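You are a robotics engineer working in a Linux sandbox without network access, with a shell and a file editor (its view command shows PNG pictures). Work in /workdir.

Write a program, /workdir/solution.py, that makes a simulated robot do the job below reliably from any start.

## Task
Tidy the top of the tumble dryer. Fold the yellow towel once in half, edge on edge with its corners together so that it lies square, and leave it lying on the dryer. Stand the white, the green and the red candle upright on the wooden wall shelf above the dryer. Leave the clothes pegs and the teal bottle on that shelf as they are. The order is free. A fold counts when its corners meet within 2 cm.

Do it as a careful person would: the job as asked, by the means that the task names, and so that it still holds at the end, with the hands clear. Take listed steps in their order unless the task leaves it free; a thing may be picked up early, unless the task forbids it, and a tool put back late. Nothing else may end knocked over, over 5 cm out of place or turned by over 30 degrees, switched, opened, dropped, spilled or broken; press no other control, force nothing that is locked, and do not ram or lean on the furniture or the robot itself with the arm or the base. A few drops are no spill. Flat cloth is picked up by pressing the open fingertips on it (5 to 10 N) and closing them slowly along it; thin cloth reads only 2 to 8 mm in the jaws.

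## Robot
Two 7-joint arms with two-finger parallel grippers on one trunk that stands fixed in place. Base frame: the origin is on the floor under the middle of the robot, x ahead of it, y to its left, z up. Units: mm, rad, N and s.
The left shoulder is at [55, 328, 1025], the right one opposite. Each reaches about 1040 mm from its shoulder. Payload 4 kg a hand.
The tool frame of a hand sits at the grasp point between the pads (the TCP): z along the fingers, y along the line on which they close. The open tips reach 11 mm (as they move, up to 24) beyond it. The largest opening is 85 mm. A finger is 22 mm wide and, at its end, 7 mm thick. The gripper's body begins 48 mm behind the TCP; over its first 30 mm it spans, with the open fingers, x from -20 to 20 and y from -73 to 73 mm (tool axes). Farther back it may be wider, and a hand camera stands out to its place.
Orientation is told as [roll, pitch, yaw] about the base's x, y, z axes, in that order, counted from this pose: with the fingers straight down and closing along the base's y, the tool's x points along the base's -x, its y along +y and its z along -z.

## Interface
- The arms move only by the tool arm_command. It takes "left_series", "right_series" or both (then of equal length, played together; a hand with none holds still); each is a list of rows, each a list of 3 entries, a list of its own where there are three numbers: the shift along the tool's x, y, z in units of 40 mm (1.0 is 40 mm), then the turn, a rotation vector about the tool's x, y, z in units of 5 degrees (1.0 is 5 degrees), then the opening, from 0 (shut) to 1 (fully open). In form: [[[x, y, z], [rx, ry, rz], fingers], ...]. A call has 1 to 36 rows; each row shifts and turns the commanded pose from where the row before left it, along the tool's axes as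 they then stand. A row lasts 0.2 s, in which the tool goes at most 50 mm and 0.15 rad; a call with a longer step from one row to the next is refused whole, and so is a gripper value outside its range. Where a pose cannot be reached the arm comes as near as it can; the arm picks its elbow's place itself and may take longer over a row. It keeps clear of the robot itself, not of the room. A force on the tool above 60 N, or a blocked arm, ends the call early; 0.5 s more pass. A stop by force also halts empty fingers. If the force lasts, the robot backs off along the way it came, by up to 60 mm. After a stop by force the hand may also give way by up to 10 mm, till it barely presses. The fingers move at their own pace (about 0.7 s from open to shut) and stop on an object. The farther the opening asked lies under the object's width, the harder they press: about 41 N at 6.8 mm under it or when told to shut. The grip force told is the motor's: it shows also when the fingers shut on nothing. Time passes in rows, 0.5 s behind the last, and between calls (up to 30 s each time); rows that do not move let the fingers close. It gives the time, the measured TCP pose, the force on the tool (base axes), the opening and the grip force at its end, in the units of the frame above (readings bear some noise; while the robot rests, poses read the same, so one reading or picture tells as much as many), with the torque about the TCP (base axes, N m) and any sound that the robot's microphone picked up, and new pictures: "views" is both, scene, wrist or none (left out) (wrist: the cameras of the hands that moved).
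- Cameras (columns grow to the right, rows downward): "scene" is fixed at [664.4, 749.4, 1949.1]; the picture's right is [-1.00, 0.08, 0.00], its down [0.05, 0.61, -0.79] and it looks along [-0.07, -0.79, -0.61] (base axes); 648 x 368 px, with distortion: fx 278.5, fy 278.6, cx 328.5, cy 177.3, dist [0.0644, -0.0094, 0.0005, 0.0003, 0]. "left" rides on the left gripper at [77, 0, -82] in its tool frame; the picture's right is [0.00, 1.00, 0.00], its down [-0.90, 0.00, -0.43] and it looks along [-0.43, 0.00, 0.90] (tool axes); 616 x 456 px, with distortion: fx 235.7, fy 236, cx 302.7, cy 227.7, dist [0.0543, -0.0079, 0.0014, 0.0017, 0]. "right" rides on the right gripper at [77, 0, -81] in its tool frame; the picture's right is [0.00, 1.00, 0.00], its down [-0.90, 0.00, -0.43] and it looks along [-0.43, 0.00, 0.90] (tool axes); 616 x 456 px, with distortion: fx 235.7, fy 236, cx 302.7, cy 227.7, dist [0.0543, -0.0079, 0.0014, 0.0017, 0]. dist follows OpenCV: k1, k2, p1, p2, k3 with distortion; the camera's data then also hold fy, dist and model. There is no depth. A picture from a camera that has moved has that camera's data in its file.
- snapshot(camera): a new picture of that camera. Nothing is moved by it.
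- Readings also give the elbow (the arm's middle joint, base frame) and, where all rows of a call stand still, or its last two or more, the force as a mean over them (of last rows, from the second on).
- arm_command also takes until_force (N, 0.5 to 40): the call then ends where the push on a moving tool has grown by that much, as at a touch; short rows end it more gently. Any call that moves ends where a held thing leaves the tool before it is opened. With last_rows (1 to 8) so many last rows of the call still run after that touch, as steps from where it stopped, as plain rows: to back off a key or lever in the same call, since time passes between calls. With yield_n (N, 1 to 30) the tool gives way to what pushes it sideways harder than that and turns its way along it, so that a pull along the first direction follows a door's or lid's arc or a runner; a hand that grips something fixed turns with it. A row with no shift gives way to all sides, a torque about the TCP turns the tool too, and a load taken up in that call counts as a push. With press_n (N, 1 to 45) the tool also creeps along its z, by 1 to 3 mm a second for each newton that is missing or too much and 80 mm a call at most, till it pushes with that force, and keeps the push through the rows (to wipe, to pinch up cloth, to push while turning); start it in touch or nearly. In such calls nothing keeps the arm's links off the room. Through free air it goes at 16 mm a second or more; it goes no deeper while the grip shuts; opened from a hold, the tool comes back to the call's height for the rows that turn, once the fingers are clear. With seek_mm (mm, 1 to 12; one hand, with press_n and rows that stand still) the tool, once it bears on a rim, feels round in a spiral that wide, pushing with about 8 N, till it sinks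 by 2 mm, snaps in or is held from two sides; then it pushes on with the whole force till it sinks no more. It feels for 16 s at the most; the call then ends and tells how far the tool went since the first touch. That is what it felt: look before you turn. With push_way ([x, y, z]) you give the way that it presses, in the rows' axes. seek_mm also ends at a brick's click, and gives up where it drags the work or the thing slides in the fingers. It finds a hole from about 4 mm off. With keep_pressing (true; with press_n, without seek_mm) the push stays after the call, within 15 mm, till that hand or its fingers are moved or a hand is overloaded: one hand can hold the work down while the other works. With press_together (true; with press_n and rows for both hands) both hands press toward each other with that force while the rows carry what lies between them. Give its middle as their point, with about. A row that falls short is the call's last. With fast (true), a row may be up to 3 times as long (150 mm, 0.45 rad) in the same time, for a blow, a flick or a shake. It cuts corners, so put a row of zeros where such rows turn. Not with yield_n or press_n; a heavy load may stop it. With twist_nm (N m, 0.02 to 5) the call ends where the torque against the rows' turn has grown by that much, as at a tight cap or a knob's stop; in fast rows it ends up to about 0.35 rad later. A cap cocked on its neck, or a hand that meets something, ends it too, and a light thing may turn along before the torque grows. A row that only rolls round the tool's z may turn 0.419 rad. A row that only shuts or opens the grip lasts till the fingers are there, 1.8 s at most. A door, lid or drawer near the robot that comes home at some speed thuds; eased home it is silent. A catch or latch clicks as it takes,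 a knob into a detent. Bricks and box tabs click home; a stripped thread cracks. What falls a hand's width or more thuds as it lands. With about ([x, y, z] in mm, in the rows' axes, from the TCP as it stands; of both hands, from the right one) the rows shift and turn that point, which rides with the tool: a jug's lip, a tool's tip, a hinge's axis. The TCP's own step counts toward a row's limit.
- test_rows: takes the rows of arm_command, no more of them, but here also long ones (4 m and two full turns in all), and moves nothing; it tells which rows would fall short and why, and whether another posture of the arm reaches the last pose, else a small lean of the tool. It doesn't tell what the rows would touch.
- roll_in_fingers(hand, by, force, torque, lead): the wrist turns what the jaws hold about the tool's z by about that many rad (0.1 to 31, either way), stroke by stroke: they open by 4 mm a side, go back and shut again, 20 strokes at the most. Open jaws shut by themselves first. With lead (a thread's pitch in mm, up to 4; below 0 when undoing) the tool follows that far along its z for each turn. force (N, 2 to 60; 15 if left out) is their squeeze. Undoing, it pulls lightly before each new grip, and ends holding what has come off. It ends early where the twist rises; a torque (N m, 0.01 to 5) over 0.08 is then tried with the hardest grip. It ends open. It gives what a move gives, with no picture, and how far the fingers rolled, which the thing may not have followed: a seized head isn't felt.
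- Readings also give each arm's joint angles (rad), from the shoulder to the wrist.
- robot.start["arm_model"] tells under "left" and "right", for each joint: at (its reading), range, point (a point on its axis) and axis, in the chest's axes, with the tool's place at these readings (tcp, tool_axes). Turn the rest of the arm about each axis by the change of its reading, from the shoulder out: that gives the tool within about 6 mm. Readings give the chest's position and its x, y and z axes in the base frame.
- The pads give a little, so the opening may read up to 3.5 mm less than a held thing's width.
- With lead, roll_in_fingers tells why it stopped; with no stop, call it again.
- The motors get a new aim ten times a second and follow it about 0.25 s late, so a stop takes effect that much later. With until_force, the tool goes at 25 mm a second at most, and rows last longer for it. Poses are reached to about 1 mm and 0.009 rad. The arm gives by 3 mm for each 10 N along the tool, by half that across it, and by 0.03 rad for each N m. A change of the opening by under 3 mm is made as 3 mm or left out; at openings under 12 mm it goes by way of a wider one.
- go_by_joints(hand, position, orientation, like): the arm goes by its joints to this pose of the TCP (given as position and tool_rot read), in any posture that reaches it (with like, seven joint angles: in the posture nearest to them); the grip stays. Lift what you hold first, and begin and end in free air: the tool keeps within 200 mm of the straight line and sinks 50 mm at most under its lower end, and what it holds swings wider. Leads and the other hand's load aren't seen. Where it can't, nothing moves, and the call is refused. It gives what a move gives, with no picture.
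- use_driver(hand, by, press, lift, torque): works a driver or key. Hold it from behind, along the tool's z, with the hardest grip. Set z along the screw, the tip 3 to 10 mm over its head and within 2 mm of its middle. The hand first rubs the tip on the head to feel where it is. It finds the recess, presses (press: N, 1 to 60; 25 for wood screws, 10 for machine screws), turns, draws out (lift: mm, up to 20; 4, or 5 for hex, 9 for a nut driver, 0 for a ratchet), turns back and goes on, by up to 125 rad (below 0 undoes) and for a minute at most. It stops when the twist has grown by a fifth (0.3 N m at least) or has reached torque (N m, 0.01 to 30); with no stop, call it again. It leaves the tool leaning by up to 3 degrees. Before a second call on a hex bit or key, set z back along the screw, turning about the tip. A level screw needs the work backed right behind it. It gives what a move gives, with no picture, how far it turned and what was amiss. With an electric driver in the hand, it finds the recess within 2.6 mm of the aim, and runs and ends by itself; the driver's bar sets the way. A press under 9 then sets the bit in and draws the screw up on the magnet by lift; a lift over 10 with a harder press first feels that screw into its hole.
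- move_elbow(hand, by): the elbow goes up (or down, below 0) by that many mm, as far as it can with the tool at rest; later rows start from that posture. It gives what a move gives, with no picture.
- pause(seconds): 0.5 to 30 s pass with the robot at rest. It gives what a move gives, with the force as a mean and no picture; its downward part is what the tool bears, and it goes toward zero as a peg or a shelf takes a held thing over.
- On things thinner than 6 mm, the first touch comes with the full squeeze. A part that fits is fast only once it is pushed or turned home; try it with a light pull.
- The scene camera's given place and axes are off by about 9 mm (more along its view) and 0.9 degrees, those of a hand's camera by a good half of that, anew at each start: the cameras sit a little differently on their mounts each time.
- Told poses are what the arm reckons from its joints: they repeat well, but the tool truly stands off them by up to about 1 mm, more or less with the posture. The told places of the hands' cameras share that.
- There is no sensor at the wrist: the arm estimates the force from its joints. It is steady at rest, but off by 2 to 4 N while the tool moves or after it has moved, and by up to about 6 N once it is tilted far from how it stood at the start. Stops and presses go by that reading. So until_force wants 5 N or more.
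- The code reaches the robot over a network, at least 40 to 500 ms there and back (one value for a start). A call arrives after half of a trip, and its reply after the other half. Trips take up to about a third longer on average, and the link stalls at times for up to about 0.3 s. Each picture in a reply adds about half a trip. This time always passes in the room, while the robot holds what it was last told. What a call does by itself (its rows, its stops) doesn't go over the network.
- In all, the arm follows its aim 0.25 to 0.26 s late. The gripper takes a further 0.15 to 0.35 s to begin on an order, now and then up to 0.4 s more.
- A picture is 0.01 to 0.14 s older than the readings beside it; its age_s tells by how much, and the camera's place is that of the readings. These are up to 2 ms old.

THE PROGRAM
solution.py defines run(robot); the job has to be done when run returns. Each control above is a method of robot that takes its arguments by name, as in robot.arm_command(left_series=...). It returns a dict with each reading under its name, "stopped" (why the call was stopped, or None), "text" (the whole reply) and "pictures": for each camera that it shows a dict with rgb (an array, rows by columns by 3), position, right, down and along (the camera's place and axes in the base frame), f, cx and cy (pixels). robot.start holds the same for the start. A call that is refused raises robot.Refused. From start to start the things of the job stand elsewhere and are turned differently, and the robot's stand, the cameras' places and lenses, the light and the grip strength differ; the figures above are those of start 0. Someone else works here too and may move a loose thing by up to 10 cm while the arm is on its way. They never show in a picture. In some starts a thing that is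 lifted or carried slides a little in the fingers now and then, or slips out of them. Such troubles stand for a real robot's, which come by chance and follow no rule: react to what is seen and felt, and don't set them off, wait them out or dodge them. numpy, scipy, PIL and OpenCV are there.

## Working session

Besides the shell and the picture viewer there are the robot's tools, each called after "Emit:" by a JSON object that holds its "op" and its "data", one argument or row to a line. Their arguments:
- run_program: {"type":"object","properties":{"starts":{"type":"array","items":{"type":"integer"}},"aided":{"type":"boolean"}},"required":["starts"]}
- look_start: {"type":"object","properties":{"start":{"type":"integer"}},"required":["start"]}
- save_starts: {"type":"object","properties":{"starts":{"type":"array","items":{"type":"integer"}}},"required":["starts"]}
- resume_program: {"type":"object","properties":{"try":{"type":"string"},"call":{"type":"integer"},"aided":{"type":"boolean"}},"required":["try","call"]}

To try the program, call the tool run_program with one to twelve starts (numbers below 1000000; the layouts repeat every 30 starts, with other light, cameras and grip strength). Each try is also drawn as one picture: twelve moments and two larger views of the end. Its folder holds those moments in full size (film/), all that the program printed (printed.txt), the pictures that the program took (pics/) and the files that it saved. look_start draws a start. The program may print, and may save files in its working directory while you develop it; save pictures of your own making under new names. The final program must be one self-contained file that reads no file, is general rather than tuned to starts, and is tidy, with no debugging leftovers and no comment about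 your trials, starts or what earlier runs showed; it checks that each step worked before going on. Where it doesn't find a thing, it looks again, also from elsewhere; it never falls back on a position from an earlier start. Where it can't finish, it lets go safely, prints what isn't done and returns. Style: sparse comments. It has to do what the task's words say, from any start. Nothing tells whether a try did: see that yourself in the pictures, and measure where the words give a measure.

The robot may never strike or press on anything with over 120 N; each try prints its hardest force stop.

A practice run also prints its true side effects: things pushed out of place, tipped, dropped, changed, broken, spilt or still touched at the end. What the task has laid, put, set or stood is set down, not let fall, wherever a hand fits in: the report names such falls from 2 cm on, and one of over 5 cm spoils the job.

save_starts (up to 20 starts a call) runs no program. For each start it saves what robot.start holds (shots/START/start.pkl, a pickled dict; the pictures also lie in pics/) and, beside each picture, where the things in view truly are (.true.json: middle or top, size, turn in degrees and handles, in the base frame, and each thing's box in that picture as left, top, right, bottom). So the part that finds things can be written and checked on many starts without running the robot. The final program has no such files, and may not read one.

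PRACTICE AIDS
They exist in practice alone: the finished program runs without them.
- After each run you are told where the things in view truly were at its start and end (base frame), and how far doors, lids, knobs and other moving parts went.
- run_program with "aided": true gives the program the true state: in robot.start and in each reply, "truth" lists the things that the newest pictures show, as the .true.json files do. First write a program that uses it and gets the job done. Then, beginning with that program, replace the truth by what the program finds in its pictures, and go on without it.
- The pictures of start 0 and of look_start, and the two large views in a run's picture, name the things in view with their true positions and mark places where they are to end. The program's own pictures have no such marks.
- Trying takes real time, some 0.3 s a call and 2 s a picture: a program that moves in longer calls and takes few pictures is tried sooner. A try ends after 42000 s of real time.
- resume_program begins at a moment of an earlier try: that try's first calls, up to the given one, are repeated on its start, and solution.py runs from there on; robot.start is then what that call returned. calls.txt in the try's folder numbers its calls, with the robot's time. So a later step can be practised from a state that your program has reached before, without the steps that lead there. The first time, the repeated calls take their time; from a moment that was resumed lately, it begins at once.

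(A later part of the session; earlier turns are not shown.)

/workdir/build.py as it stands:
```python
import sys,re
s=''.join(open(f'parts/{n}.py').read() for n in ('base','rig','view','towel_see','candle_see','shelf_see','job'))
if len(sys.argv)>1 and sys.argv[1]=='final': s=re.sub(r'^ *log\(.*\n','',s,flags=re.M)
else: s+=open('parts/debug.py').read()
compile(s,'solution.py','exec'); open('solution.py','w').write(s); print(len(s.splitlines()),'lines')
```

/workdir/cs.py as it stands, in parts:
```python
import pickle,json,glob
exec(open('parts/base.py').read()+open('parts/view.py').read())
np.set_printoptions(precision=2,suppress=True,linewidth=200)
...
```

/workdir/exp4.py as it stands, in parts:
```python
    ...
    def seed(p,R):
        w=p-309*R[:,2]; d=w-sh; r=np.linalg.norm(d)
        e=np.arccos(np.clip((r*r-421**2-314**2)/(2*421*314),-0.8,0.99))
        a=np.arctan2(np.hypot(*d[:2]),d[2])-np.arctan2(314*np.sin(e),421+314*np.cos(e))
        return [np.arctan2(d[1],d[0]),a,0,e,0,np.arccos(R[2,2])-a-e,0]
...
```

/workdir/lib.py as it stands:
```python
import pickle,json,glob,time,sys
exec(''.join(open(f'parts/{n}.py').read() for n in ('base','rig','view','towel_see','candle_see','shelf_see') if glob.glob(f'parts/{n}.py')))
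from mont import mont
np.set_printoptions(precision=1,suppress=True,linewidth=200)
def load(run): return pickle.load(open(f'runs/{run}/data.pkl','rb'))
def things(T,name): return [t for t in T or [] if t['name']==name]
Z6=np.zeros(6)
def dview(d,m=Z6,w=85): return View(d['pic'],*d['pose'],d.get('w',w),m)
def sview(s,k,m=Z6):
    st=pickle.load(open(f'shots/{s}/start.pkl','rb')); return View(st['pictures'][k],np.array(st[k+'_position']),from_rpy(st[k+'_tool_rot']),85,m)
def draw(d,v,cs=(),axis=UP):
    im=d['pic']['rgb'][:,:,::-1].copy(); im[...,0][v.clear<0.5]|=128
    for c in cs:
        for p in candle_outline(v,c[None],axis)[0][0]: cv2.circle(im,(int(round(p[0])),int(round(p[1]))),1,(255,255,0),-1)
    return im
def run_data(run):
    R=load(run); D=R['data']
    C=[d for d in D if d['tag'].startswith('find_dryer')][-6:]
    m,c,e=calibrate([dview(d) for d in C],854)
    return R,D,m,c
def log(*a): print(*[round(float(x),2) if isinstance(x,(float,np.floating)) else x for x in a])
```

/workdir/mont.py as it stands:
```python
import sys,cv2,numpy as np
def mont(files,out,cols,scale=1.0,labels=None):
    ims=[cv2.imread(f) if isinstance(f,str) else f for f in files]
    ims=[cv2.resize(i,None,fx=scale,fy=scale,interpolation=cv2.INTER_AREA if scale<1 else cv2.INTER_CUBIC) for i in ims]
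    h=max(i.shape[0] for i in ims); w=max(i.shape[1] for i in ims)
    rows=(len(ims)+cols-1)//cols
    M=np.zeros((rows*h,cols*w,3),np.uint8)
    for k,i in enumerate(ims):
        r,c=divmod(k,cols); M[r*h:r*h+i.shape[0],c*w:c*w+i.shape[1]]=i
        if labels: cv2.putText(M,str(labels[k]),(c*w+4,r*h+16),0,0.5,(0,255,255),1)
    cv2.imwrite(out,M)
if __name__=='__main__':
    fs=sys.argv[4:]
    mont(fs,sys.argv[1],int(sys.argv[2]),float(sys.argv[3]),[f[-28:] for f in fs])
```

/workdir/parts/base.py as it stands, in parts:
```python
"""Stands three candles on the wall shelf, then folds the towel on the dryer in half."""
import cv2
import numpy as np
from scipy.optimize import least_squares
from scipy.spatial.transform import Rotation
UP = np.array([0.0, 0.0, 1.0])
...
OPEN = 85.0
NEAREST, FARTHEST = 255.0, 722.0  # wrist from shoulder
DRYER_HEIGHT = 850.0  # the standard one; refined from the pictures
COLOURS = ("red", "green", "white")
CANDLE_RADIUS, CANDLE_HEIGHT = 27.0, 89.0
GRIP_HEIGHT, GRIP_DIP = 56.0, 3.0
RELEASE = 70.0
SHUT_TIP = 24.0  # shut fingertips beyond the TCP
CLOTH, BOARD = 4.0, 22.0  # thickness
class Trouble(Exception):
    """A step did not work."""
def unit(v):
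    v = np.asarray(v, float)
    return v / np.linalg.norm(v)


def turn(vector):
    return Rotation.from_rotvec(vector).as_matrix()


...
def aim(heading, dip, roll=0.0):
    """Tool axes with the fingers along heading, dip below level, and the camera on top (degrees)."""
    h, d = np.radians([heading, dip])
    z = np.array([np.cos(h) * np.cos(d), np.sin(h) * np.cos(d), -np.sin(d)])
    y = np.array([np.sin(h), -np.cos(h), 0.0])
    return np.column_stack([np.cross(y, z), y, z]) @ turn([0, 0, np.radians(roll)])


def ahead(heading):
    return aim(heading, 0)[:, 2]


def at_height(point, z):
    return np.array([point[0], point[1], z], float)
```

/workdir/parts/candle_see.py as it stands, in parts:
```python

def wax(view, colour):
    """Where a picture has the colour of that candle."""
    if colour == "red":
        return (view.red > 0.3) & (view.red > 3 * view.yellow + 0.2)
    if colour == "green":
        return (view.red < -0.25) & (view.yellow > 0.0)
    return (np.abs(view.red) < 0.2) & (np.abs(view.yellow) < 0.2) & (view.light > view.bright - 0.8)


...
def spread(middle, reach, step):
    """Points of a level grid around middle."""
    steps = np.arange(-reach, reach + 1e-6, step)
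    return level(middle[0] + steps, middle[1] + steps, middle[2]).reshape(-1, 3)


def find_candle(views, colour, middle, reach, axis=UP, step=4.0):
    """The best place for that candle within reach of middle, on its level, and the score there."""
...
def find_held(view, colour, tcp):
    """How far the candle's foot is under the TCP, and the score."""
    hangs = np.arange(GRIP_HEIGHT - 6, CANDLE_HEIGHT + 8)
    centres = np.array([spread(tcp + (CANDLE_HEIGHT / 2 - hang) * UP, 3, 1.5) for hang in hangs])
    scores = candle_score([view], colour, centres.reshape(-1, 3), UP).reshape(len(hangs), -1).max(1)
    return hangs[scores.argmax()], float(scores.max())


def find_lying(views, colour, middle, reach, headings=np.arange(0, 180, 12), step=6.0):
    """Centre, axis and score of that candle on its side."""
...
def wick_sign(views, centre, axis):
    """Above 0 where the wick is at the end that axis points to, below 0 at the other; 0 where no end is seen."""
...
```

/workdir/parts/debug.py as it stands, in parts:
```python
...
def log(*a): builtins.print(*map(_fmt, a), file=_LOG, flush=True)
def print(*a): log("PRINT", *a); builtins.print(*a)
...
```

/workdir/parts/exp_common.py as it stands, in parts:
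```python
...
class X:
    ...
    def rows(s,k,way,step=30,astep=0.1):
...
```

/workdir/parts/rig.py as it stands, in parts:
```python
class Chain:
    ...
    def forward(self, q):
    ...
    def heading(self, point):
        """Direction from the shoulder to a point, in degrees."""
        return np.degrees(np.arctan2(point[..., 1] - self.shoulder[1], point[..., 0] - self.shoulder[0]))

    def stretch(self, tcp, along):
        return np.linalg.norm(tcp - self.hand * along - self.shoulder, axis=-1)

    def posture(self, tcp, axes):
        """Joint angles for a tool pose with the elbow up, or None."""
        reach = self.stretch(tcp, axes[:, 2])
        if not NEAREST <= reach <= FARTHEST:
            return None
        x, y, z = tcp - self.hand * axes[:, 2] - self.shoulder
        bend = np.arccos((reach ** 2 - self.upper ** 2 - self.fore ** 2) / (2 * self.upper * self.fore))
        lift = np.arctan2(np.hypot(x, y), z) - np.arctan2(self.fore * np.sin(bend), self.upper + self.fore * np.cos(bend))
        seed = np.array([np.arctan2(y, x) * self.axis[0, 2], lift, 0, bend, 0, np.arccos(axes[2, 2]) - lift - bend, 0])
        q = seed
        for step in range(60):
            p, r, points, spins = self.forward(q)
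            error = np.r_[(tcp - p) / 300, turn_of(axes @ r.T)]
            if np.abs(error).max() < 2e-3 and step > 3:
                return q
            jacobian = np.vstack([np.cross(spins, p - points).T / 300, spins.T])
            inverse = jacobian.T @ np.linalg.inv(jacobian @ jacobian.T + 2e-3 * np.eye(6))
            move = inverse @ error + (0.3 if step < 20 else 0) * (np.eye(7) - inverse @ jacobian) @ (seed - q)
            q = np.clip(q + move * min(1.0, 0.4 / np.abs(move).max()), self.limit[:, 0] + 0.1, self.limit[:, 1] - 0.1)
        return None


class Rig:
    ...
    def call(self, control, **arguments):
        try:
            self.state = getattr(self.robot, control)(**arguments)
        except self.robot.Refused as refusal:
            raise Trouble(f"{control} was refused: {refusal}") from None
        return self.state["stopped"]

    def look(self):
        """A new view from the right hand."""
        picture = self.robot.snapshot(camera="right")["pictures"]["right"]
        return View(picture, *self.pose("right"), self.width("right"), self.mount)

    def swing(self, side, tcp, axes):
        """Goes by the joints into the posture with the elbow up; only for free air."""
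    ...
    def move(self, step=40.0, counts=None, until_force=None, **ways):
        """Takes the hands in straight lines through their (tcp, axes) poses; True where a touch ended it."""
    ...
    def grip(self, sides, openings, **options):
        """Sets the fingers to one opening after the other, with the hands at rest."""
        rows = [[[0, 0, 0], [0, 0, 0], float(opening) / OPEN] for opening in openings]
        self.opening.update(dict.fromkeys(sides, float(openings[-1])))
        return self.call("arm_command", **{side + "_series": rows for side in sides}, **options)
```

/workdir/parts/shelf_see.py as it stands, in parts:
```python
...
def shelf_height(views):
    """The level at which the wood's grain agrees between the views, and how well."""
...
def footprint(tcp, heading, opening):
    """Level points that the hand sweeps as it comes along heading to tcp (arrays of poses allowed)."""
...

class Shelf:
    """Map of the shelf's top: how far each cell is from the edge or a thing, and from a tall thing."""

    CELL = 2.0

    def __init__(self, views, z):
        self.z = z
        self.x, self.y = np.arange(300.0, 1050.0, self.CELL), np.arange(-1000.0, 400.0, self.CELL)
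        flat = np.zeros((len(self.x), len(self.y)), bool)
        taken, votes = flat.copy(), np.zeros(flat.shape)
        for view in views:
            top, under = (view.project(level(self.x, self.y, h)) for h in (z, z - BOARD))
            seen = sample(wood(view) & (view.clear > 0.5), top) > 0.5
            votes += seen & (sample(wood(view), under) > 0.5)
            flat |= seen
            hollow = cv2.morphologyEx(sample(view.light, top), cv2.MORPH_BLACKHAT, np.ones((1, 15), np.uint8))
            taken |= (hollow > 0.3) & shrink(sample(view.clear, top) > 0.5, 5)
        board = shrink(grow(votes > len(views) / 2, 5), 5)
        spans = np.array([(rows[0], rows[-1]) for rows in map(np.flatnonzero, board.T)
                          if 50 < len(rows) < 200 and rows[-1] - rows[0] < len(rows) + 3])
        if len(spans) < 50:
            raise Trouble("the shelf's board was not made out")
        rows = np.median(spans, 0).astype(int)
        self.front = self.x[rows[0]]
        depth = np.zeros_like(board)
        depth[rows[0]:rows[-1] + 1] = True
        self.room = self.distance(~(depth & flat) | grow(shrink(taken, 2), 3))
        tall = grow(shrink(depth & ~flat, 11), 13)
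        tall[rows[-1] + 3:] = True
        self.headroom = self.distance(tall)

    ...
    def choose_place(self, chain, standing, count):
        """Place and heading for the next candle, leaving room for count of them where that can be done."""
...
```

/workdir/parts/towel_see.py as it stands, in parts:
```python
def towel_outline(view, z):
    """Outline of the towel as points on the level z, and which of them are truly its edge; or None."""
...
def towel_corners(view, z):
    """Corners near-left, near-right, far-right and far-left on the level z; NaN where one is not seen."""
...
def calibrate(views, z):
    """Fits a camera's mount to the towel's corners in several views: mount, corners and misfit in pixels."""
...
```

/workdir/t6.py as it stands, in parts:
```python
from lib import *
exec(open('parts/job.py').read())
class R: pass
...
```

View /workdir/v/ly.png

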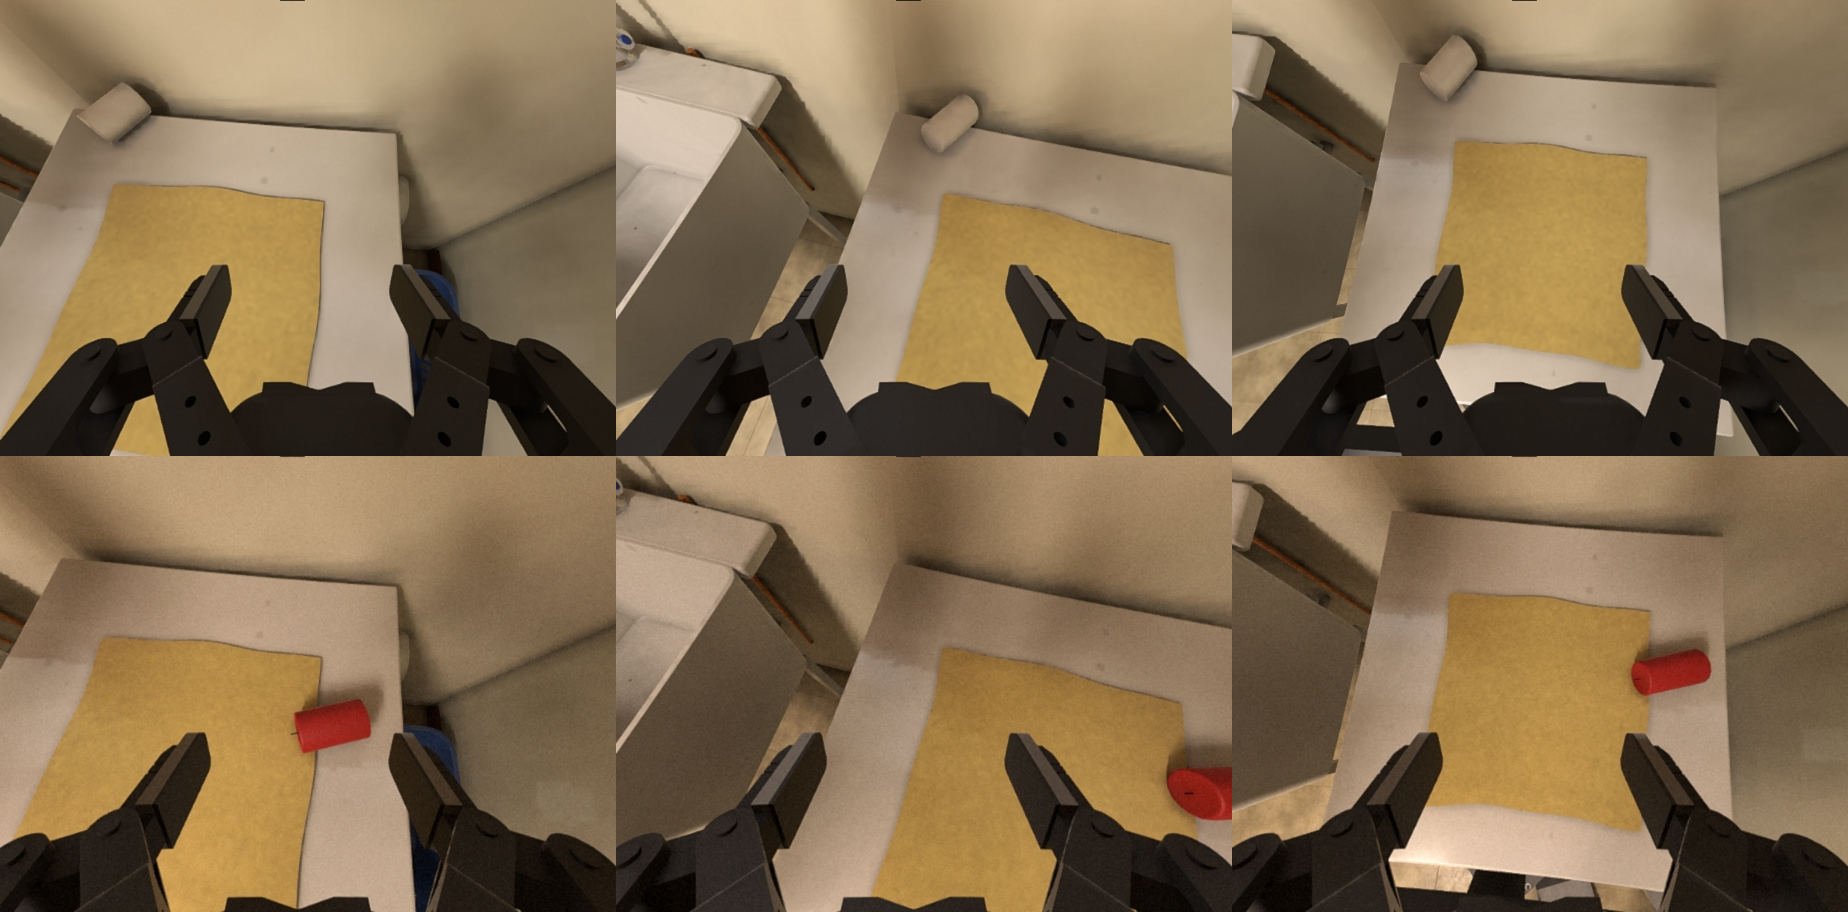

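View /workdir/runs/012_start10/film.png

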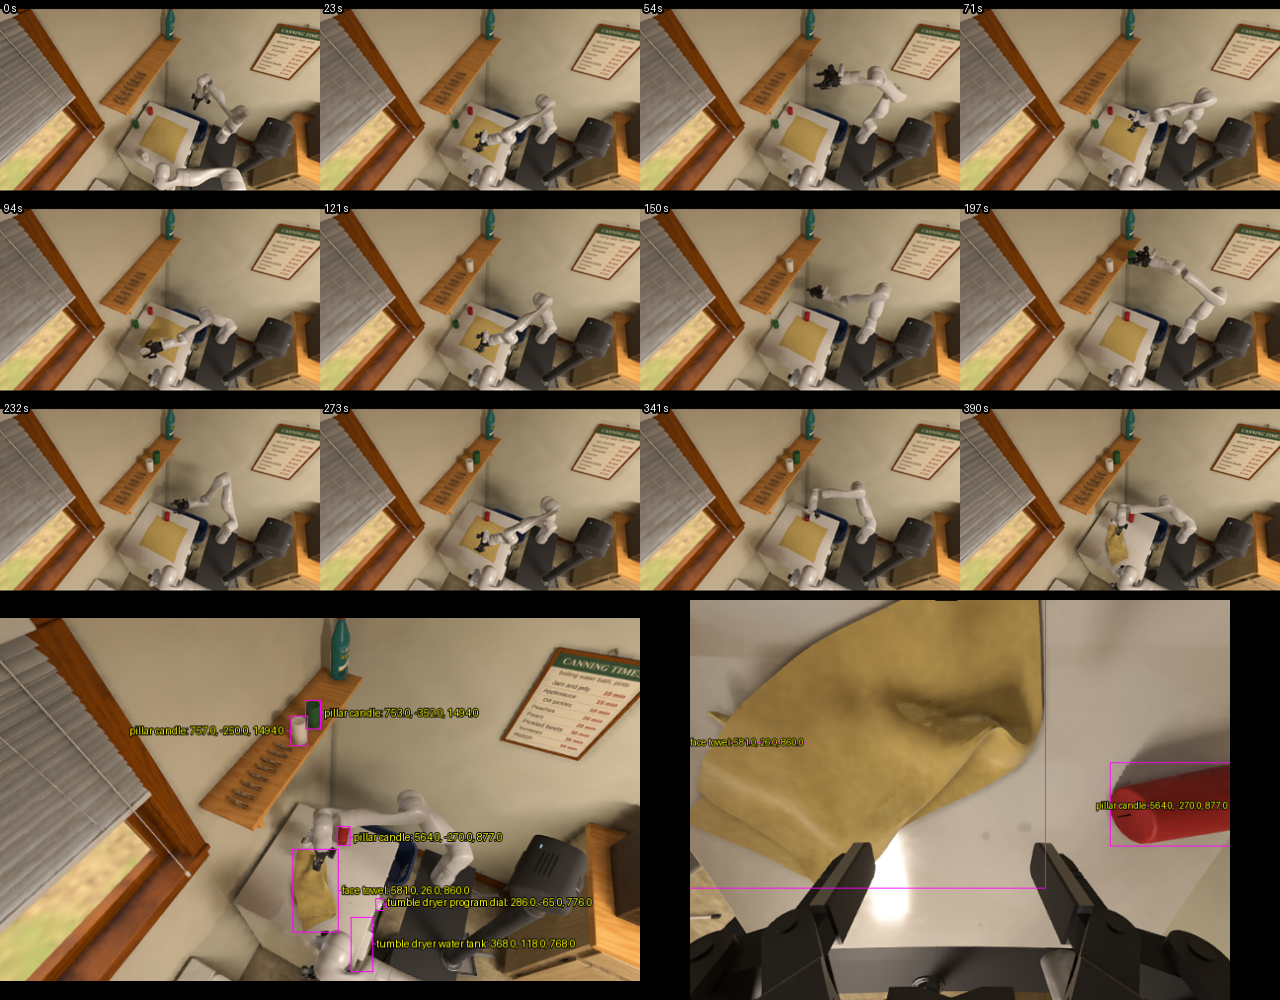

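```bash
cd /workdir && cp -r parts parts_012 && python - <<'E'
import re
def sub(f,a,b):
    s=open(f).read(); assert s.count(a)==1,(f,a,s.count(a)); open(f,'w').write(s.replace(a,b))
sub('parts/base.py','import cv2\nimport numpy as np\n','from itertools import product\n\nimport cv2\nimport numpy as np\n')
sub('parts/base.py','''def at_height(''','''def heading_of(way):
    return np.degrees(np.arctan2(way[..., 1], way[..., 0]))


def at_height(''')
sub('parts/rig.py','''        return np.degrees(np.arctan2(point[..., 1] - self.shoulder[1], point[..., 0] - self.shoulder[0]))''','''        return heading_of(point - self.shoulder)''')
sub('parts/rig.py','''        q = seed
''','''        _, r, _, spins = self.forward(seed)
        rest = r.T @ axes
        seed[6] = np.sign(spins[6] @ r[:, 2]) * np.arctan2(rest[1, 0] - rest[0, 1], rest[0, 0] + rest[1, 1])
        q = seed
''')
sub('parts/rig.py','''        return None


class Rig''','''        return None

    def follows(self, *poses):
        """Whether the arm gets through these poses without a jump or a joint at its stop."""
        postures = []
        for pose in poses:
            q = self.posture(*pose)
            if q is None or abs(q[6]) > 2.7 or (postures and np.abs(q - postures[-1]).max() > 1.5):
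                return False
            postures.append(q)
        return True


class Rig''')
sub('parts/shelf_see.py','''        self.front = self.x[rows[0]]
''','''        self.front, self.back = self.x[rows]
''')
sub('parts/shelf_see.py','''class Shelf:''','''def hand_points():
    """Points on the outside of the hand and its camera in the tool frame, with the fingers at RELEASE."""
    stations = [-310, -200, -130, -78, -48, -30, -10, 16, 20]
    points = list(product((55, 100), (-30, 0, 30), (-105, -82, -60)))
    for z in [*range(-310, 16, 12), 16, 20]:
        thick = np.interp(z, stations, [46, 46, 42, 25, 20, 16, 12, 11, 11])
        wide = np.interp(z, stations, [46, 46, 55, 73, 68, 59, 47, 43, 35])
        points += product((-thick, 0, thick), np.linspace(-wide, wide, 7 if z < -48 else 2), [z])
    return np.array(points, float)


class Shelf:''')
sub('parts/candle_see.py','''def wax(view, colour):''','''class Candle:
    """A candle seen on the dryer; axis is UP where it stands."""

    def __init__(self, colour, centre, axis):
        self.colour, self.centre, self.axis = colour, centre, axis
        self.stands = axis[2] > 0.5
        self.core = centre + np.outer([-30, 0, 30], axis)


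def wax(view, colour):''')
E
cat > parts/job.py <<'E'


class Job:
    def __init__(self, robot):
        self.rig = Rig(robot)
        self.arm = self.rig.chain["right"]
        self.home = self.rig.pose("left")[0]
        self.table = DRYER_HEIGHT
        self.middle = None
        self.shelf = None
        self.taken = []  # places on the shelf
        self.shelved = set()
        self.left_over = []
        self.hold = None  # the dip at which the held candle lies level, and 1 if its wick is on the camera's side
        self.folded = False

    # Looking

    def lookouts(self):
        """Poses of the right hand that overlook the dryer."""
        return [(self.middle + [-50, 0, 280], aim(5, 55)), (self.middle + [-10, 160, 235], aim(15, 45)),
                (self.middle + [10, -160, 235], aim(5, 45))]

    def look_from(self, pose):
        self.rig.move(right=[pose])
        return self.rig.look()

    def find_dryer(self):
        """Finds the towel, and calibrates the camera and the dryer's height on its corners."""
        rig = self.rig
        rig.swing("left", self.home, aim(0, 85))
        poses = [(np.array([520.0, y, self.table + 290]), aim(heading, 55)) for y, heading in ((-170, 8), (-400, -8), (50, 25))]
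        rig.swing("right", *poses[0])
        for pose in poses + poses:
            outline = towel_outline(self.look_from(pose), self.table + CLOTH)
            if outline is None:
                continue
            self.middle = at_height((outline[0].min(0) + outline[0].max(0)) / 2, self.table)
            views = [self.look_from(pose) for pose in self.lookouts()]
            for roll, side in ((-90, -10), (0, -20), (90, -30)):
                tcp = self.middle + ([-60, side, 240] if roll else [-110, side, 250])
                rig.swing("right", tcp, aim(0, 85, roll))
                views.append(rig.look())
            rig.swing("right", *self.lookouts()[0])
            fit = calibrate(views, self.table + CLOTH)
            log("calibrate", fit and fit[2])
            if fit and fit[2] < 0.8:
                rig.mount, self.table = fit[0], fit[1][0, 2] - CLOTH
                self.middle = fit[1].mean(0) - CLOTH * UP
                return
        raise Trouble("the towel was not found")

    def map_shelf(self):
        """Looks at the shelf from high up, close to the robot."""
        for height in (535, 500, 570):
            views = []
            for heading in (22, 0, -22):
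                tcp = self.arm.shoulder + 490 * ahead(heading) + height * UP
                views.append(self.look_from((tcp, aim(heading / 2, 18))))
            self.rig.move(right=[self.lookouts()[2]])
            z, agreement = shelf_height(views)
            log("shelf", z, agreement)
            try:
                if agreement > 0.4:
                    return Shelf(views, z)
            except Trouble as trouble:
                print(f"Looking again: {trouble}")
        raise Trouble("the shelf was not found")

    def survey_candles(self, colours, shift):
        """Those of these candles that stand or lie on the dryer."""
        views = [self.look_from((tcp + shift, axes)) for tcp, axes in self.lookouts()[::-1]]
        middle, found = self.middle + [40, 0, 0], []
        for colour in colours:
            centre, score = find_candle(views, colour, middle + CANDLE_HEIGHT / 2 * UP, 340)
            fits = [(centre, UP, score), find_lying(views, colour, middle + (CANDLE_RADIUS + CLOTH / 2) * UP, 340)]
            centre, axis, score = max(fits, key=lambda fit: fit[2])
            log("survey", colour, centre, axis, fits[0][2], fits[1][2], score)
            if score > (0.48 if colour == "white" else 0.3):
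                found.append(Candle(colour, centre, axis))
        return found

    def study_lying(self, candle):
        """Centre of a lying candle and the direction of its wick, from close by."""
        views = []
        for skew in (-45, 0, 45):
            tilts = [aim(self.arm.heading(candle.centre) + skew, dip) for dip in (15, 35, 55, 75)]
            poses = [(candle.centre + axes @ [92, 0, -99], axes) for axes in tilts]
            pose = next((p for p in poses if self.arm.stretch(p[0], p[1][:, 2]) > NEAREST + 90 and self.arm.follows(p)), None)
            if pose:
                self.rig.move(right=[(pose[0] + 30 * UP * (not views), pose[1])][:not views] + [pose])
                views.append(self.rig.look())
        centre, axis, score = find_lying(views, candle.colour, candle.centre, 18) if views else (None, None, 0)
        log("study", candle.colour, centre, axis, len(views), score)
        if score < 0.35:
            raise Trouble("it is not where it was seen")
        return centre, axis if wick_sign(views, centre, axis) > 0 else -axis

    # Ways of the right hand

    def staging(self, tcp, axes):
        """The pose in free air, on the way to tcp, where swings begin and end."""
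        radial = ahead(self.arm.heading(tcp))
        return at_height(self.arm.shoulder + (500 + 85 * radial @ axes[:, 2]) * radial, self.table + 240), axes

    def hub(self, point):
        return self.staging(point, aim(self.arm.heading(point), GRIP_DIP))

    def above(self, tcp, axes):
        """The pose in which the hand and its candle have just cleared the other candles."""
        way, height = (UP, 180) if axes[2, 2] > -0.3 else (-axes[:, 2], 140)
        return tcp + way * max(self.table + height - tcp[2], 0) / way[2], axes

    def withdraw(self):
        """Brings the right hand back into free air over the dryer; it keeps a candle that it holds."""
        rig = self.rig
        if rig.opening["right"] == 0 and not self.holds_candle():
            rig.grip(["right"], [RELEASE, RELEASE])
        tcp, axes = rig.pose("right")
        if tcp[2] > self.table + 330:
            back = max(tcp[0] - self.shelf.front + 75, 0) / max(axes[0, 2], 0.5)
            rig.move(right=[(tcp + 15 * UP - back * axes[:, 2], axes), self.lookouts()[2]])
        elif tcp[2] < self.table + 200 or tcp[0] > self.middle[0] + 90:
            rig.move(step=25, right=[self.above(tcp, axes), self.staging(tcp, axes)])

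    # Candles

    def side_grasp(self, centre, others):
        """The heading that reaches a standing candle with the most room beside the others: merit and heading."""
        tcp = at_height(centre, self.table + GRIP_HEIGHT)
        options = []
        for skew in range(-60, 61, 6):
            heading = self.arm.heading(tcp) + skew
            axes = aim(heading, GRIP_DIP)
            if self.arm.follows((tcp - 45 * ahead(heading) + 90 * UP, axes), (tcp, axes), self.above(tcp, axes)):
                gaps = np.linalg.norm(footprint(tcp, heading, OPEN)[:, None] - others[:, :2], axis=-1) - CANDLE_RADIUS
                options.append((gaps.min(initial=25) - abs(skew) / 5, heading))
        return max(options, default=(-np.inf, None))

    def top_grasp(self, centre, wick, others):
        """Pose and hold for taking a lying candle; if possible the hold that stands it on the shelf."""
        radial, hand, options = ahead(self.arm.heading(centre)), hand_points(), []
        for side, dip, roll, short in product((1, -1), (LYING_DIP, 85, 75, 65, 55, 45, 36, 105, 115, 125), range(-28, 29, 4), (0, 4, 8)):
            axes = turn(np.radians(roll) * wick) @ aim(heading_of(side * wick), dip)
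            tcp = centre + np.sign(dip - 90) * side * (GRIP_HEIGHT - CANDLE_HEIGHT / 2) * wick - short * axes[:, 2]
            if axes[:, 2] @ radial > -0.15 and self.arm.stretch(tcp, axes[:, 2]) < FARTHEST:
                cost = 50 * ((dip, side) != UPRIGHT_HOLD) + abs(dip - 90) / 3 + abs(roll) + 2 * short
                options.append((cost, tcp, axes, (dip, side)))
        for _, tcp, axes, hold in sorted(options, key=lambda option: option[0]):
            swept = np.concatenate([tcp + (hand - [0, 0, back]) @ axes.T for back in range(0, 121, 20)])
            if (swept[:, 2].min() > centre[2] - CANDLE_RADIUS + 1 and swept[:, 0].max() < self.shelf.back - 3
                    and np.linalg.norm(swept[:, None] - others, axis=-1).min(initial=99) > CANDLE_RADIUS + 8
                    and self.arm.follows(self.staging(tcp, axes), self.above(tcp, axes), (tcp, axes))):
                return tcp, axes, hold
        raise Trouble("it lies out of reach")

    def pick_standing(self, candle, others):
        rig, heading = self.rig, self.side_grasp(candle.centre, others)[1]
        if heading is None:
            raise Trouble("it stands out of reach")
        axes = aim(heading, GRIP_DIP)
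        rig.swing("right", *self.hub(candle.centre))
        view = self.look_from((at_height(candle.centre, self.table + GRIP_HEIGHT + 90) - 45 * ahead(heading), axes))
        centre = self.confirm(view, candle, candle.centre, UP)
        tcp = at_height(centre, self.table + GRIP_HEIGHT) + 3 * ahead(heading)
        self.close_on(candle, centre, UP, [(tcp - 25 * ahead(heading) + 20 * UP, axes), (tcp, axes)], UPRIGHT_HOLD)

    def pick_lying(self, candle, others):
        rig = self.rig
        centre, wick = self.study_lying(candle)
        tcp, axes, hold = self.top_grasp(centre, wick, others)
        log("top", wick, tcp, axes[:, 2], hold)
        self.withdraw()
        rig.swing("right", *self.staging(tcp, axes))
        rig.opening["right"] = RELEASE
        rig.move(right=[self.above(tcp, axes)])
        self.close_on(candle, centre, wick, [(tcp, axes)], hold)
        self.withdraw()
        if hold == UPRIGHT_HOLD:
            rig.swing("right", *self.hub(self.middle))
            tcp = rig.pose("right")[0]
            view = rig.look()
            hang, _ = find_held(view, candle.colour, tcp)
            if self.holds_candle() and wick_sign([view], tcp + (CANDLE_HEIGHT / 2 - hang) * UP, UP) < 0:
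                self.hold = (LYING_DIP, -1)

    def confirm(self, view, candle, expected, axis):
        """The candle's centre in a close view, provided that it is still about where it is expected."""
        centre, score = find_candle([view], candle.colour, expected, 16, axis, 2.0)
        log("confirm", candle.colour, centre - expected, score)
        if score < 0.25 or np.linalg.norm(centre - expected) > 11:
            raise Trouble("it is not where it was seen")
        return centre

    def close_on(self, candle, centre, axis, way, hold):
        """Brings the open fingers round a candle, grips it and lifts it."""
        rig = self.rig
        if rig.move(step=5, until_force=9, right=way):
            raise Trouble("the hand met something")
        self.confirm(rig.look(), candle, centre, axis)
        rig.grip(["right"], [62, 0, 0])
        self.hold = hold
        if not self.holds_candle():
            raise Trouble("the fingers did not close on it")
        tcp, axes = rig.pose("right")
        top = self.above(tcp, axes)
        rig.move(step=15, right=[(tcp + 20 * unit(top[0] - tcp), axes)])
        rig.move(step=25, right=[top])

    def holds_candle(self):
        return self.rig.opening["right"] == 0 and abs(self.rig.width("right") - 2 * CANDLE_RADIUS) < 7

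    def set_down(self, place, axes, most, least):
        """Lowers the held candle, its underside least to most under the TCP, until it bears; lets go and draws back."""
        rig = self.rig
        rig.move(step=25, right=[(place + (most + 14) * UP, axes)])
        if not rig.move(step=2, until_force=7, right=[(place + (least - 14) * UP, axes)]):
            raise Trouble("it did not touch down")
        tcp = rig.pose("right")[0]
        log("set", tcp - place, most, rig.state["right_contact_force"])
        rig.grip(["right"], [RELEASE, RELEASE])
        rig.move(step=20, right=[(tcp - 60 * axes[:, 2], axes)])

    def lay_down(self, others):
        """Lays the held candle on the towel, turned so that it can be taken for standing it up."""
        dip, side = self.hold
        spots = spread(self.middle + [30, 0, CLOTH], 80, 80)
        gaps = np.linalg.norm(spots[:, None] - others, axis=-1).min(1, initial=220)
        place = spots[np.argmax(gaps - np.abs(np.linalg.norm(spots - self.arm.shoulder, axis=1) - 570) / 3)]
        for skew in sorted(range(-135, 136, 15), key=lambda skew: abs(skew - 90 * (1 - side)) + abs(skew) / 2):
            axes = aim(self.arm.heading(place) + skew, dip)
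            again = aim(self.arm.heading(place) + skew + 90 * (1 - side), LYING_DIP)
            low = place + CANDLE_RADIUS * UP
            if all(self.arm.follows(self.staging(low, a), self.above(low, a), (low, a)) for a in (axes, again)):
                break
        self.rig.swing("right", *self.staging(low, axes))
        self.rig.move(step=25, right=[(place + 140 * UP, axes)])
        self.set_down(place, axes, CANDLE_RADIUS + 15, CANDLE_RADIUS)

    def shelve(self, colour, place, heading):
        """Carries the held candle up over the dryer, stands it at place and checks it."""
        rig, axes = self.rig, aim(heading, GRIP_DIP)
        entry = place - (place[0] - self.shelf.front + 75) / ahead(heading)[0] * ahead(heading) + (GRIP_HEIGHT + 45) * UP
        tcp, level_hand = self.hub(self.middle)
        rig.move(step=35, right=[(tcp, level_hand), (at_height(tcp, entry[2]), level_hand), (entry, axes)])
        hang, score = find_held(rig.look(), colour, rig.pose("right")[0])
        log("held", colour, hang, score)
        if not self.holds_candle():
            raise Trouble("it slipped out")
        try:
            self.set_down(place, axes, max(hang, GRIP_HEIGHT) if score > 0.25 else GRIP_HEIGHT + 20, GRIP_HEIGHT)
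        except Trouble:
            if self.holds_candle():
                raise
            rig.grip(["right"], [RELEASE, RELEASE])
            rig.move(step=20, right=[(at_height(entry, rig.pose("right")[0][2]), axes)])
        centre, score = find_candle([self.look_from((entry, axes))], colour, place + CANDLE_HEIGHT / 2 * UP, 40, step=2.0)
        log("stands", colour, centre - place, score)
        self.taken.append(centre if score > 0.35 else place)
        if score <= 0.35:
            raise Trouble("it was not seen standing on the shelf")
        self.shelved.add(colour)

    def shelve_next(self, candles):
        """Deals with the candle that is easiest to take, and leaves the hand empty over the dryer."""
        def others(candle):
            return np.array([c.core for c in candles if c is not candle]).reshape(-1, 3)

        def merit(candle):
            return (self.side_grasp(candle.centre, others(candle))[0] if candle.stands else 0) - candle.centre[0] / 100

        candle = max(candles, key=merit)
        place, heading = self.shelf.choose_place(self.arm, self.taken, len(COLOURS) - len(self.shelved))
        log("plan", candle.colour, candle.stands, place, heading)
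        try:
            (self.pick_standing if candle.stands else self.pick_lying)(candle, others(candle))
            if self.hold == UPRIGHT_HOLD:
                self.shelve(candle.colour, place, heading)
        except Trouble as trouble:
            print(f"The {candle.colour} candle: {trouble}")
        for _ in range(4):
            try:
                self.withdraw()
                if self.holds_candle():
                    self.lay_down(others(candle))
                    self.withdraw()
                self.rig.opening["right"] = OPEN
                self.rig.swing("right", *self.lookouts()[2])
                return
            except Trouble as trouble:
                print(f"On the way back: {trouble}")

    def shelve_candles(self):
        self.shelf = self.map_shelf()
        shifts = [(0, 0, 0), (-50, 40, 20), (30, -40, -30)]
        for _ in range(14):
            wanted = [colour for colour in COLOURS if colour not in self.shelved]
            self.left_over = self.survey_candles(wanted, shifts[0]) if wanted else []
            if self.left_over:
                self.shelve_next(self.left_over)
            elif wanted and len(shifts) > 1:
                shifts.pop(0)
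            else:
                return

    # Towel

    def survey_towel(self):
        sightings = []
        for pose in [(self.middle + [-70, -10, 270], aim(0, 65)), (self.middle + [-110, 50, 250], aim(0, 80)),
                     (self.middle + [-110, -70, 250], aim(0, 80))] + self.lookouts():
            sightings.append(towel_corners(self.look_from(pose), self.table + CLOTH))
            if (~np.isnan(sightings)).sum(0).min() >= 2:
                return np.nanmedian(sightings, 0)
        raise Trouble("the towel's corners were not seen")

    def cloth_pose(self, side, tip, heading, dip):
        """Pose with the shut fingertips at tip, closing along heading; leaning outward as far as the reach needs."""
        chain, sign = self.rig.chain[side], 1 if side == "left" else -1
        options = [aim(heading, dip, 90 * sign) @ turn([0, np.radians(lean), 0]) for lean in (0, 3, 6, 9, 12, 16, 20, 25, 30)]
        axes = next((a for a in options if chain.stretch(tip - SHUT_TIP * a[:, 2], a[:, 2]) < FARTHEST - 10), options[-1])
        return tip - SHUT_TIP * axes[:, 2], axes

    def fold(self, corners):
        """Pinches the towel at both ends of its middle line, lifts it till it hangs double and lays it down."""
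        rig = self.rig
        near_left, near_right, far_right, far_left = corners - CLOTH * UP
        left, right = (near_left + far_left) / 2, (near_right + far_right) / 2
        way = unit(unit(far_left + far_right - near_left - near_right) + unit(np.cross(left - right, UP)))
        across, half = np.cross(UP, way), np.linalg.norm(left - right) / 2 - 22
        pinches = {side: (left + right) / 2 + 4 * way + sign * half * across for side, sign in zip(SIDES, (1, -1))}

        def poses(side, path):
            return [self.cloth_pose(side, pinches[side] + shift * way + height * UP, heading_of(way), dip)
                    for shift, height, dip, _ in path]

        def follow(*path):
            """Both hands through (shift along way, height, dip, rows)."""
            rig.move(step=45, counts=[leg[3] for leg in path], **{side: poses(side, path) for side in SIDES})

        def check_pinches():
            log("pinch", [rig.width(side) for side in SIDES])
            if min(rig.width(side) for side in SIDES) < 1.5:
                raise Trouble("a hand holds no cloth")

        for side in SIDES[::-1]:
            rig.swing(side, *poses(side, [(0, 130, 90, 1)])[0])
        rig.opening.update(dict.fromkeys(SIDES, 58.0))
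        follow((0, 50, 90, 3))
        moved = np.linalg.norm(towel_corners(rig.look(), self.table + CLOTH) - corners, axis=1)
        log("again", moved)
        if np.nan_to_num(moved, nan=np.inf).min() > 8:
            raise Trouble("it is not where it was seen")
        follow((0, 4, 90, 4))
        rig.grip(SIDES, [58] * 6, press_n=7)
        rig.grip(SIDES, [*np.linspace(58, 0, 8)[1:], 0, 0], press_n=7)
        check_pinches()
        follow((0, 40, 90, 3))
        check_pinches()
        follow((30, 135, 80, 5), (60, 185, 70, 3), (200, 185, 50, 6))
        rig.call("pause", seconds=1.0)
        follow((190, 160, 50, 2), (130, 150, 55, 3), (70, 140, 58, 3), (20, 125, 60, 3), (-40, 70, 65, 4), (-90, 14, 70, 5))

    def leave_towel(self):
        """Lowers what the hands hold, lets go and takes them out of the way."""
        rig = self.rig
        poses = {side: rig.pose(side) for side in SIDES}
        if 0 in rig.opening.values():
            if max(tcp[2] for tcp, _ in poses.values()) > self.table + 50:
                rig.move(step=20, **{side: [(at_height(tcp, self.table + 40), axes)] for side, (tcp, axes) in poses.items()})
            rig.grip(SIDES, [21, 21])
        ways = {side: [(tcp - 40 * axes[:, 2], axes), (at_height(tcp - 40 * axes[:, 2], self.table + 200), axes)]
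                for side in SIDES for tcp, axes in [rig.pose(side)]}
        rig.move(counts=[4, 3], **ways)
        rig.opening.update(dict.fromkeys(SIDES, OPEN))
        rig.move(left=[(self.home, aim(0, 85, 60))], right=[(self.middle + [-90, -60, 250], aim(0, 75, -30))])

    def lies_folded(self, corners):
        """Whether the towel's outline is now a rectangle of its full width and half its length."""
        width, length = (np.linalg.norm(corners - np.roll(corners, 1, 0), axis=1)[k::2].mean() for k in (1, 0))
        for pose in [(self.middle + [-70, -10, 220], aim(0, 65)), self.lookouts()[0]]:
            outline = towel_outline(self.look_from(pose), self.table + 2 * CLOTH)
            if outline is not None:
                points = outline[0].astype(np.float32)
                short, long = sorted(cv2.minAreaRect(points)[1])
                log("folded", short - length / 2, long - width, cv2.contourArea(points) / (short * long))
                if abs(short - length / 2) < 20 and abs(long - width) < 25 and cv2.contourArea(points) > 0.85 * short * long:
                    return True
        return False

    def fold_towel(self):
        for _ in range(4):
            corners = self.survey_towel()
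            log("towel", corners)
            self.middle = at_height(corners.mean(0), self.table)
            if any(np.abs(candle.centre - self.middle)[:2].max() < 240 for candle in self.left_over):
                raise Trouble("a candle is in the way")
            if np.ptp(np.linalg.norm(corners - np.roll(corners, 1, 0), axis=1)) > 60:
                raise Trouble("the towel does not lie open")
            try:
                self.fold(corners)
            except Trouble as trouble:
                print(f"The towel: {trouble}")
            self.leave_towel()
            self.folded = self.lies_folded(corners)
            if self.folded:
                return


def attempt(step):
    try:
        step()
    except Trouble as trouble:
        print(f"Gave up: {trouble}")
        return False
    return True


def run(robot):
    job = Job(robot)
    if attempt(job.find_dryer):
        attempt(job.shelve_candles)
        attempt(job.fold_towel)
    undone = [f"the {colour} candle is not on the shelf" for colour in COLOURS if colour not in job.shelved]
    undone += [] if job.folded else ["the towel is not folded"]
    print("Not done: " + "; ".join(undone) if undone else "Done.")
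E
python - <<'E'
def sub(f,a,b):
    s=open(f).read(); assert s.count(a)==1,(f,a,s.count(a)); open(f,'w').write(s.replace(a,b))
sub('parts/base.py','''RELEASE = 70.0''','''LYING_DIP = 90.0 + GRIP_DIP
UPRIGHT_HOLD = (LYING_DIP, 1)
RELEASE = 70.0''')
sub('parts/job.py','''                self.rig.move(right=[(pose[0] + 30 * UP * (not views), pose[1])][:not views] + [pose])
                views.append(self.rig.look())
''','''                views.append(self.look_from(pose))
''')
E
python build.py; grep -h "^again\|^stands\|^in \|^hover" runs/012_start*/log.txt | cut -c1-150 | awk '{print $1, $NF}' | sort | awk '{a[$1]=a[$1]" "$2} END{for(k in a) print k, a[k]}' | cut -c1-400; grep -h -A3 "^again" runs/012_start{3,5,7,11}/log.txt | cut -c1-80
```

```text
1060 lines
again  nan] nan] nan] nan] nan] nan] nan] nan] nan] nan] nan] nan]
stands  0.67 0.68 0.7 0.7 0.71 0.71 0.72 0.72 0.72 0.72 0.72 0.72 0.72 0.72 0.73 0.73 0.73 0.73 0.74 0.74 0.74 0.75 0.75 0.76 0.78 0.79 0.79 0.8 0.8 0.81 0.81 0.81 0.84 0.86
hover  0.1 0.1 0.1 0.11 0.65 0.65 0.67 0.68 0.68 0.69 0.7 0.7 0.7 0.7 0.71 0.73 0.73 0.73 0.73 0.73 0.73 0.73 0.74 0.74 0.74 0.75 0.75 0.76 0.76 0.76 0.76 0.76 0.77 0.77 0.77 0.78 0.78 0.78 0.78 0.79 0.79
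in  0.3 0.36 0.5 0.51 0.53 0.55 0.55 0.56 0.57 0.57 0.6 0.61 0.61 0.63 0.64 0.65 0.65 0.69 0.7 0.7 0.72 0.72 0.72 0.74 0.75 0.75 0.75 0.75 0.76 0.76 0.77 0.77 0.77 0.77 0.78 0.79 0.79
again [[ nan  nan  nan]
 [-0.8  0.2  0. ]
 [ 1.5 -1.2  0. ]
 [ nan  nan  nan]]
--
again [[ nan  nan  nan]
 [ 0.6  0.1  0. ]
 [-0.7 -1.6  0. ]
 [ nan  nan  nan]]
--
again [[ nan  nan  nan]
 [ 1.6 -1.7  0. ]
 [-0.  -1.4  0. ]
 [ nan  nan  nan]]
--
again [[ nan  nan  nan]
 [-1.  -0.6  0. ]
 [ 2.  -1.2  0. ]
 [ nan  nan  nan]]
```

```bash
cd /workdir && python - <<'E'
def sub(f,a,b):
    s=open(f).read(); assert s.count(a)==1,(f,a,s.count(a)); open(f,'w').write(s.replace(a,b))
J='parts/job.py'
sub(J,'''        self.left_over = []
''','')
sub(J,"(LYING_DIP, 85, 75, 65, 55, 45, 36, 105, 115, 125)","(LYING_DIP, 85, 75, 65, 55, 45, 36)")
sub(J,"key=lambda skew: abs(skew - 90 * (1 - side)) + abs(skew) / 2)","key=lambda skew: abs(abs(skew) - 30 * (1 - side)))")
sub(J,'''    def survey_candles(self, colours, shift):
        """Those of these candles that stand or lie on the dryer."""
''','''    def wanted(self):
        return [colour for colour in COLOURS if colour not in self.shelved]

    def survey_candles(self, shift=0):
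        """The candles that still stand or lie on the dryer."""
        if not self.wanted():
            return []
''')
sub(J,"        for colour in colours:\n","        for colour in self.wanted():\n")
sub(J,"len(COLOURS) - len(self.shelved))","len(self.wanted()))")
sub(J,'''            wanted = [colour for colour in COLOURS if colour not in self.shelved]
            self.left_over = self.survey_candles(wanted, shifts[0]) if wanted else []
            if self.left_over:
                self.shelve_next(self.left_over)
            elif wanted and len(shifts) > 1:
''','''            candles = self.survey_candles(shifts[0])
            if candles:
                self.shelve_next(candles)
            elif len(shifts) > 1:
''')
sub(J,'''        for _ in range(4):
            corners = self.survey_towel()
''','''        if any(np.all(np.abs(candle.centre - self.middle)[:2] < [260, 240]) for candle in self.survey_candles()):
            raise Trouble("a candle is in the way of the fold")
        for _ in range(4):
            corners = self.survey_towel()
''')
sub(J,'''            if any(np.abs(candle.centre - self.middle)[:2].max() < 240 for candle in self.left_over):
                raise Trouble("a candle is in the way")
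''','')
sub(J,"for colour in COLOURS if colour not in job.shelved]","for colour in job.wanted()]")
sub('build.py',"else: s+=open('parts/debug.py').read()","else: s+=open('parts/debug.py').read()+''.join(open(f'parts/{n}.py').read() for n in sys.argv[1:])")
E
cat > parts/drop.py <<'E'


_dropped = set()
_pick = Job.pick_standing
def _pick_and_drop(self, candle, others):
    _pick(self, candle, others)
    if candle.colour in _dropped or len(_dropped) >= 2: return
    _dropped.add(candle.colour)
    rng = np.random.default_rng(int(abs(candle.centre.sum()) * 1000))
    for _ in range(500):
        p = self.middle + [rng.uniform(-60, 270), rng.uniform(-190, 190), 105]
        base = aim(self.arm.heading(p), GRIP_DIP)
        axes = turn(np.radians(50) * ahead(rng.uniform(0, 360))) @ base
        pts = p + hand_points() @ axes.T
        if (self.arm.follows((p + 70 * UP, base), (p + 70 * UP, axes), (p, axes)) and pts[:, 2].min() > self.table + 15
                and np.linalg.norm(pts[:, None] - others, axis=-1).min(initial=99) > 70 and np.linalg.norm(p - others, axis=-1).min(initial=999) > 150): break
    self.rig.move(right=[(p + 70 * UP, base), (p + 70 * UP, axes), (p, axes)])
    self.rig.grip(["right"], [85, 85])
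    self.rig.move(right=[(p + 90 * UP, axes)])
    raise Trouble("TEST DROP")
Job.pick_standing = _pick_and_drop
E
python build.py drop; cat > t11.py <<'E'
from lib import *
exec(open('parts/job.py').read())
R_=load('012_start2')
class Rb: start=R_['start']
j=Job(Rb); 
class S: front=700; back=885
j.shelf=S
rng=np.random.default_rng(0)
for mid in ([550,-70,850],[600,-270,850],[600,-70,850]):
    j.middle=np.array(mid,float); S.back=mid[0]+338; n=dict(direct=0,other=0,none=0); t=time.time()
    for k in range(80):
        c=j.middle+[rng.uniform(-120,285),rng.uniform(-240,240),29]; w=ahead(rng.uniform(0,360))
        try:
            tcp,ax,h=j.top_grasp(c,w,np.zeros((0,3))); n['direct' if h==UPRIGHT_HOLD else 'other']+=1
        except Trouble: n['none']+=1; print('  none',c,heading_of(w)-j.arm.heading(c))
    print(mid,n,(time.time()-t)/80)
    for dip in (93,85,75,65,55,45,36):
        o=[]
        for side in (1,-1):
            place=j.middle+[30,0,4]; ok=None
            for skew in sorted(range(-135, 136, 15), key=lambda skew: abs(abs(skew) - 30 * (1 - side))):
                axes = aim(j.arm.heading(place) + skew, dip); again = aim(j.arm.heading(place) + skew + 90 * (1 - side), LYING_DIP); low = place + CANDLE_RADIUS * UP
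                if all(j.arm.follows(j.staging(low, a), j.above(low, a), (low, a)) for a in (axes, again)): ok=skew; break
            o.append(ok)
        print('  lay',dip,o)
E
python t11.py
```

```text
1084 lines
  none [818.2 134.3 879. ] -121.85022024310146
[550, -70, 850] {'direct': 55, 'other': 24, 'none': 1} 0.04916339814662933
  lay 93 [0, -60]
  lay 85 [0, -60]
  lay 75 [0, -60]
  lay 65 [0, -60]
  lay 55 [0, -60]
  lay 45 [0, -60]
  lay 36 [-30, -60]
  none [ 878.3 -108.2  879. ] -94.79123232962748
[600, -270, 850] {'direct': 54, 'other': 25, 'none': 1} 0.04678468704223633
  lay 93 [0, -60]
  lay 85 [0, -60]
  lay 75 [0, -60]
  lay 65 [0, -60]
  lay 55 [0, -60]
  lay 45 [0, -60]
  lay 36 [-30, -60]
  none [834.5 142.  879. ] 63.170284096799435
  none [867.3  34.  879. ] -55.671860292846304
[600, -70, 850] {'direct': 49, 'other': 29, 'none': 2} 0.04493529200553894
  lay 93 [0, -60]
  lay 85 [0, -60]
  lay 75 [0, -60]
  lay 65 [0, -60]
  lay 55 [0, -60]
  lay 45 [0, -60]
  lay 36 [-15, -60]
```

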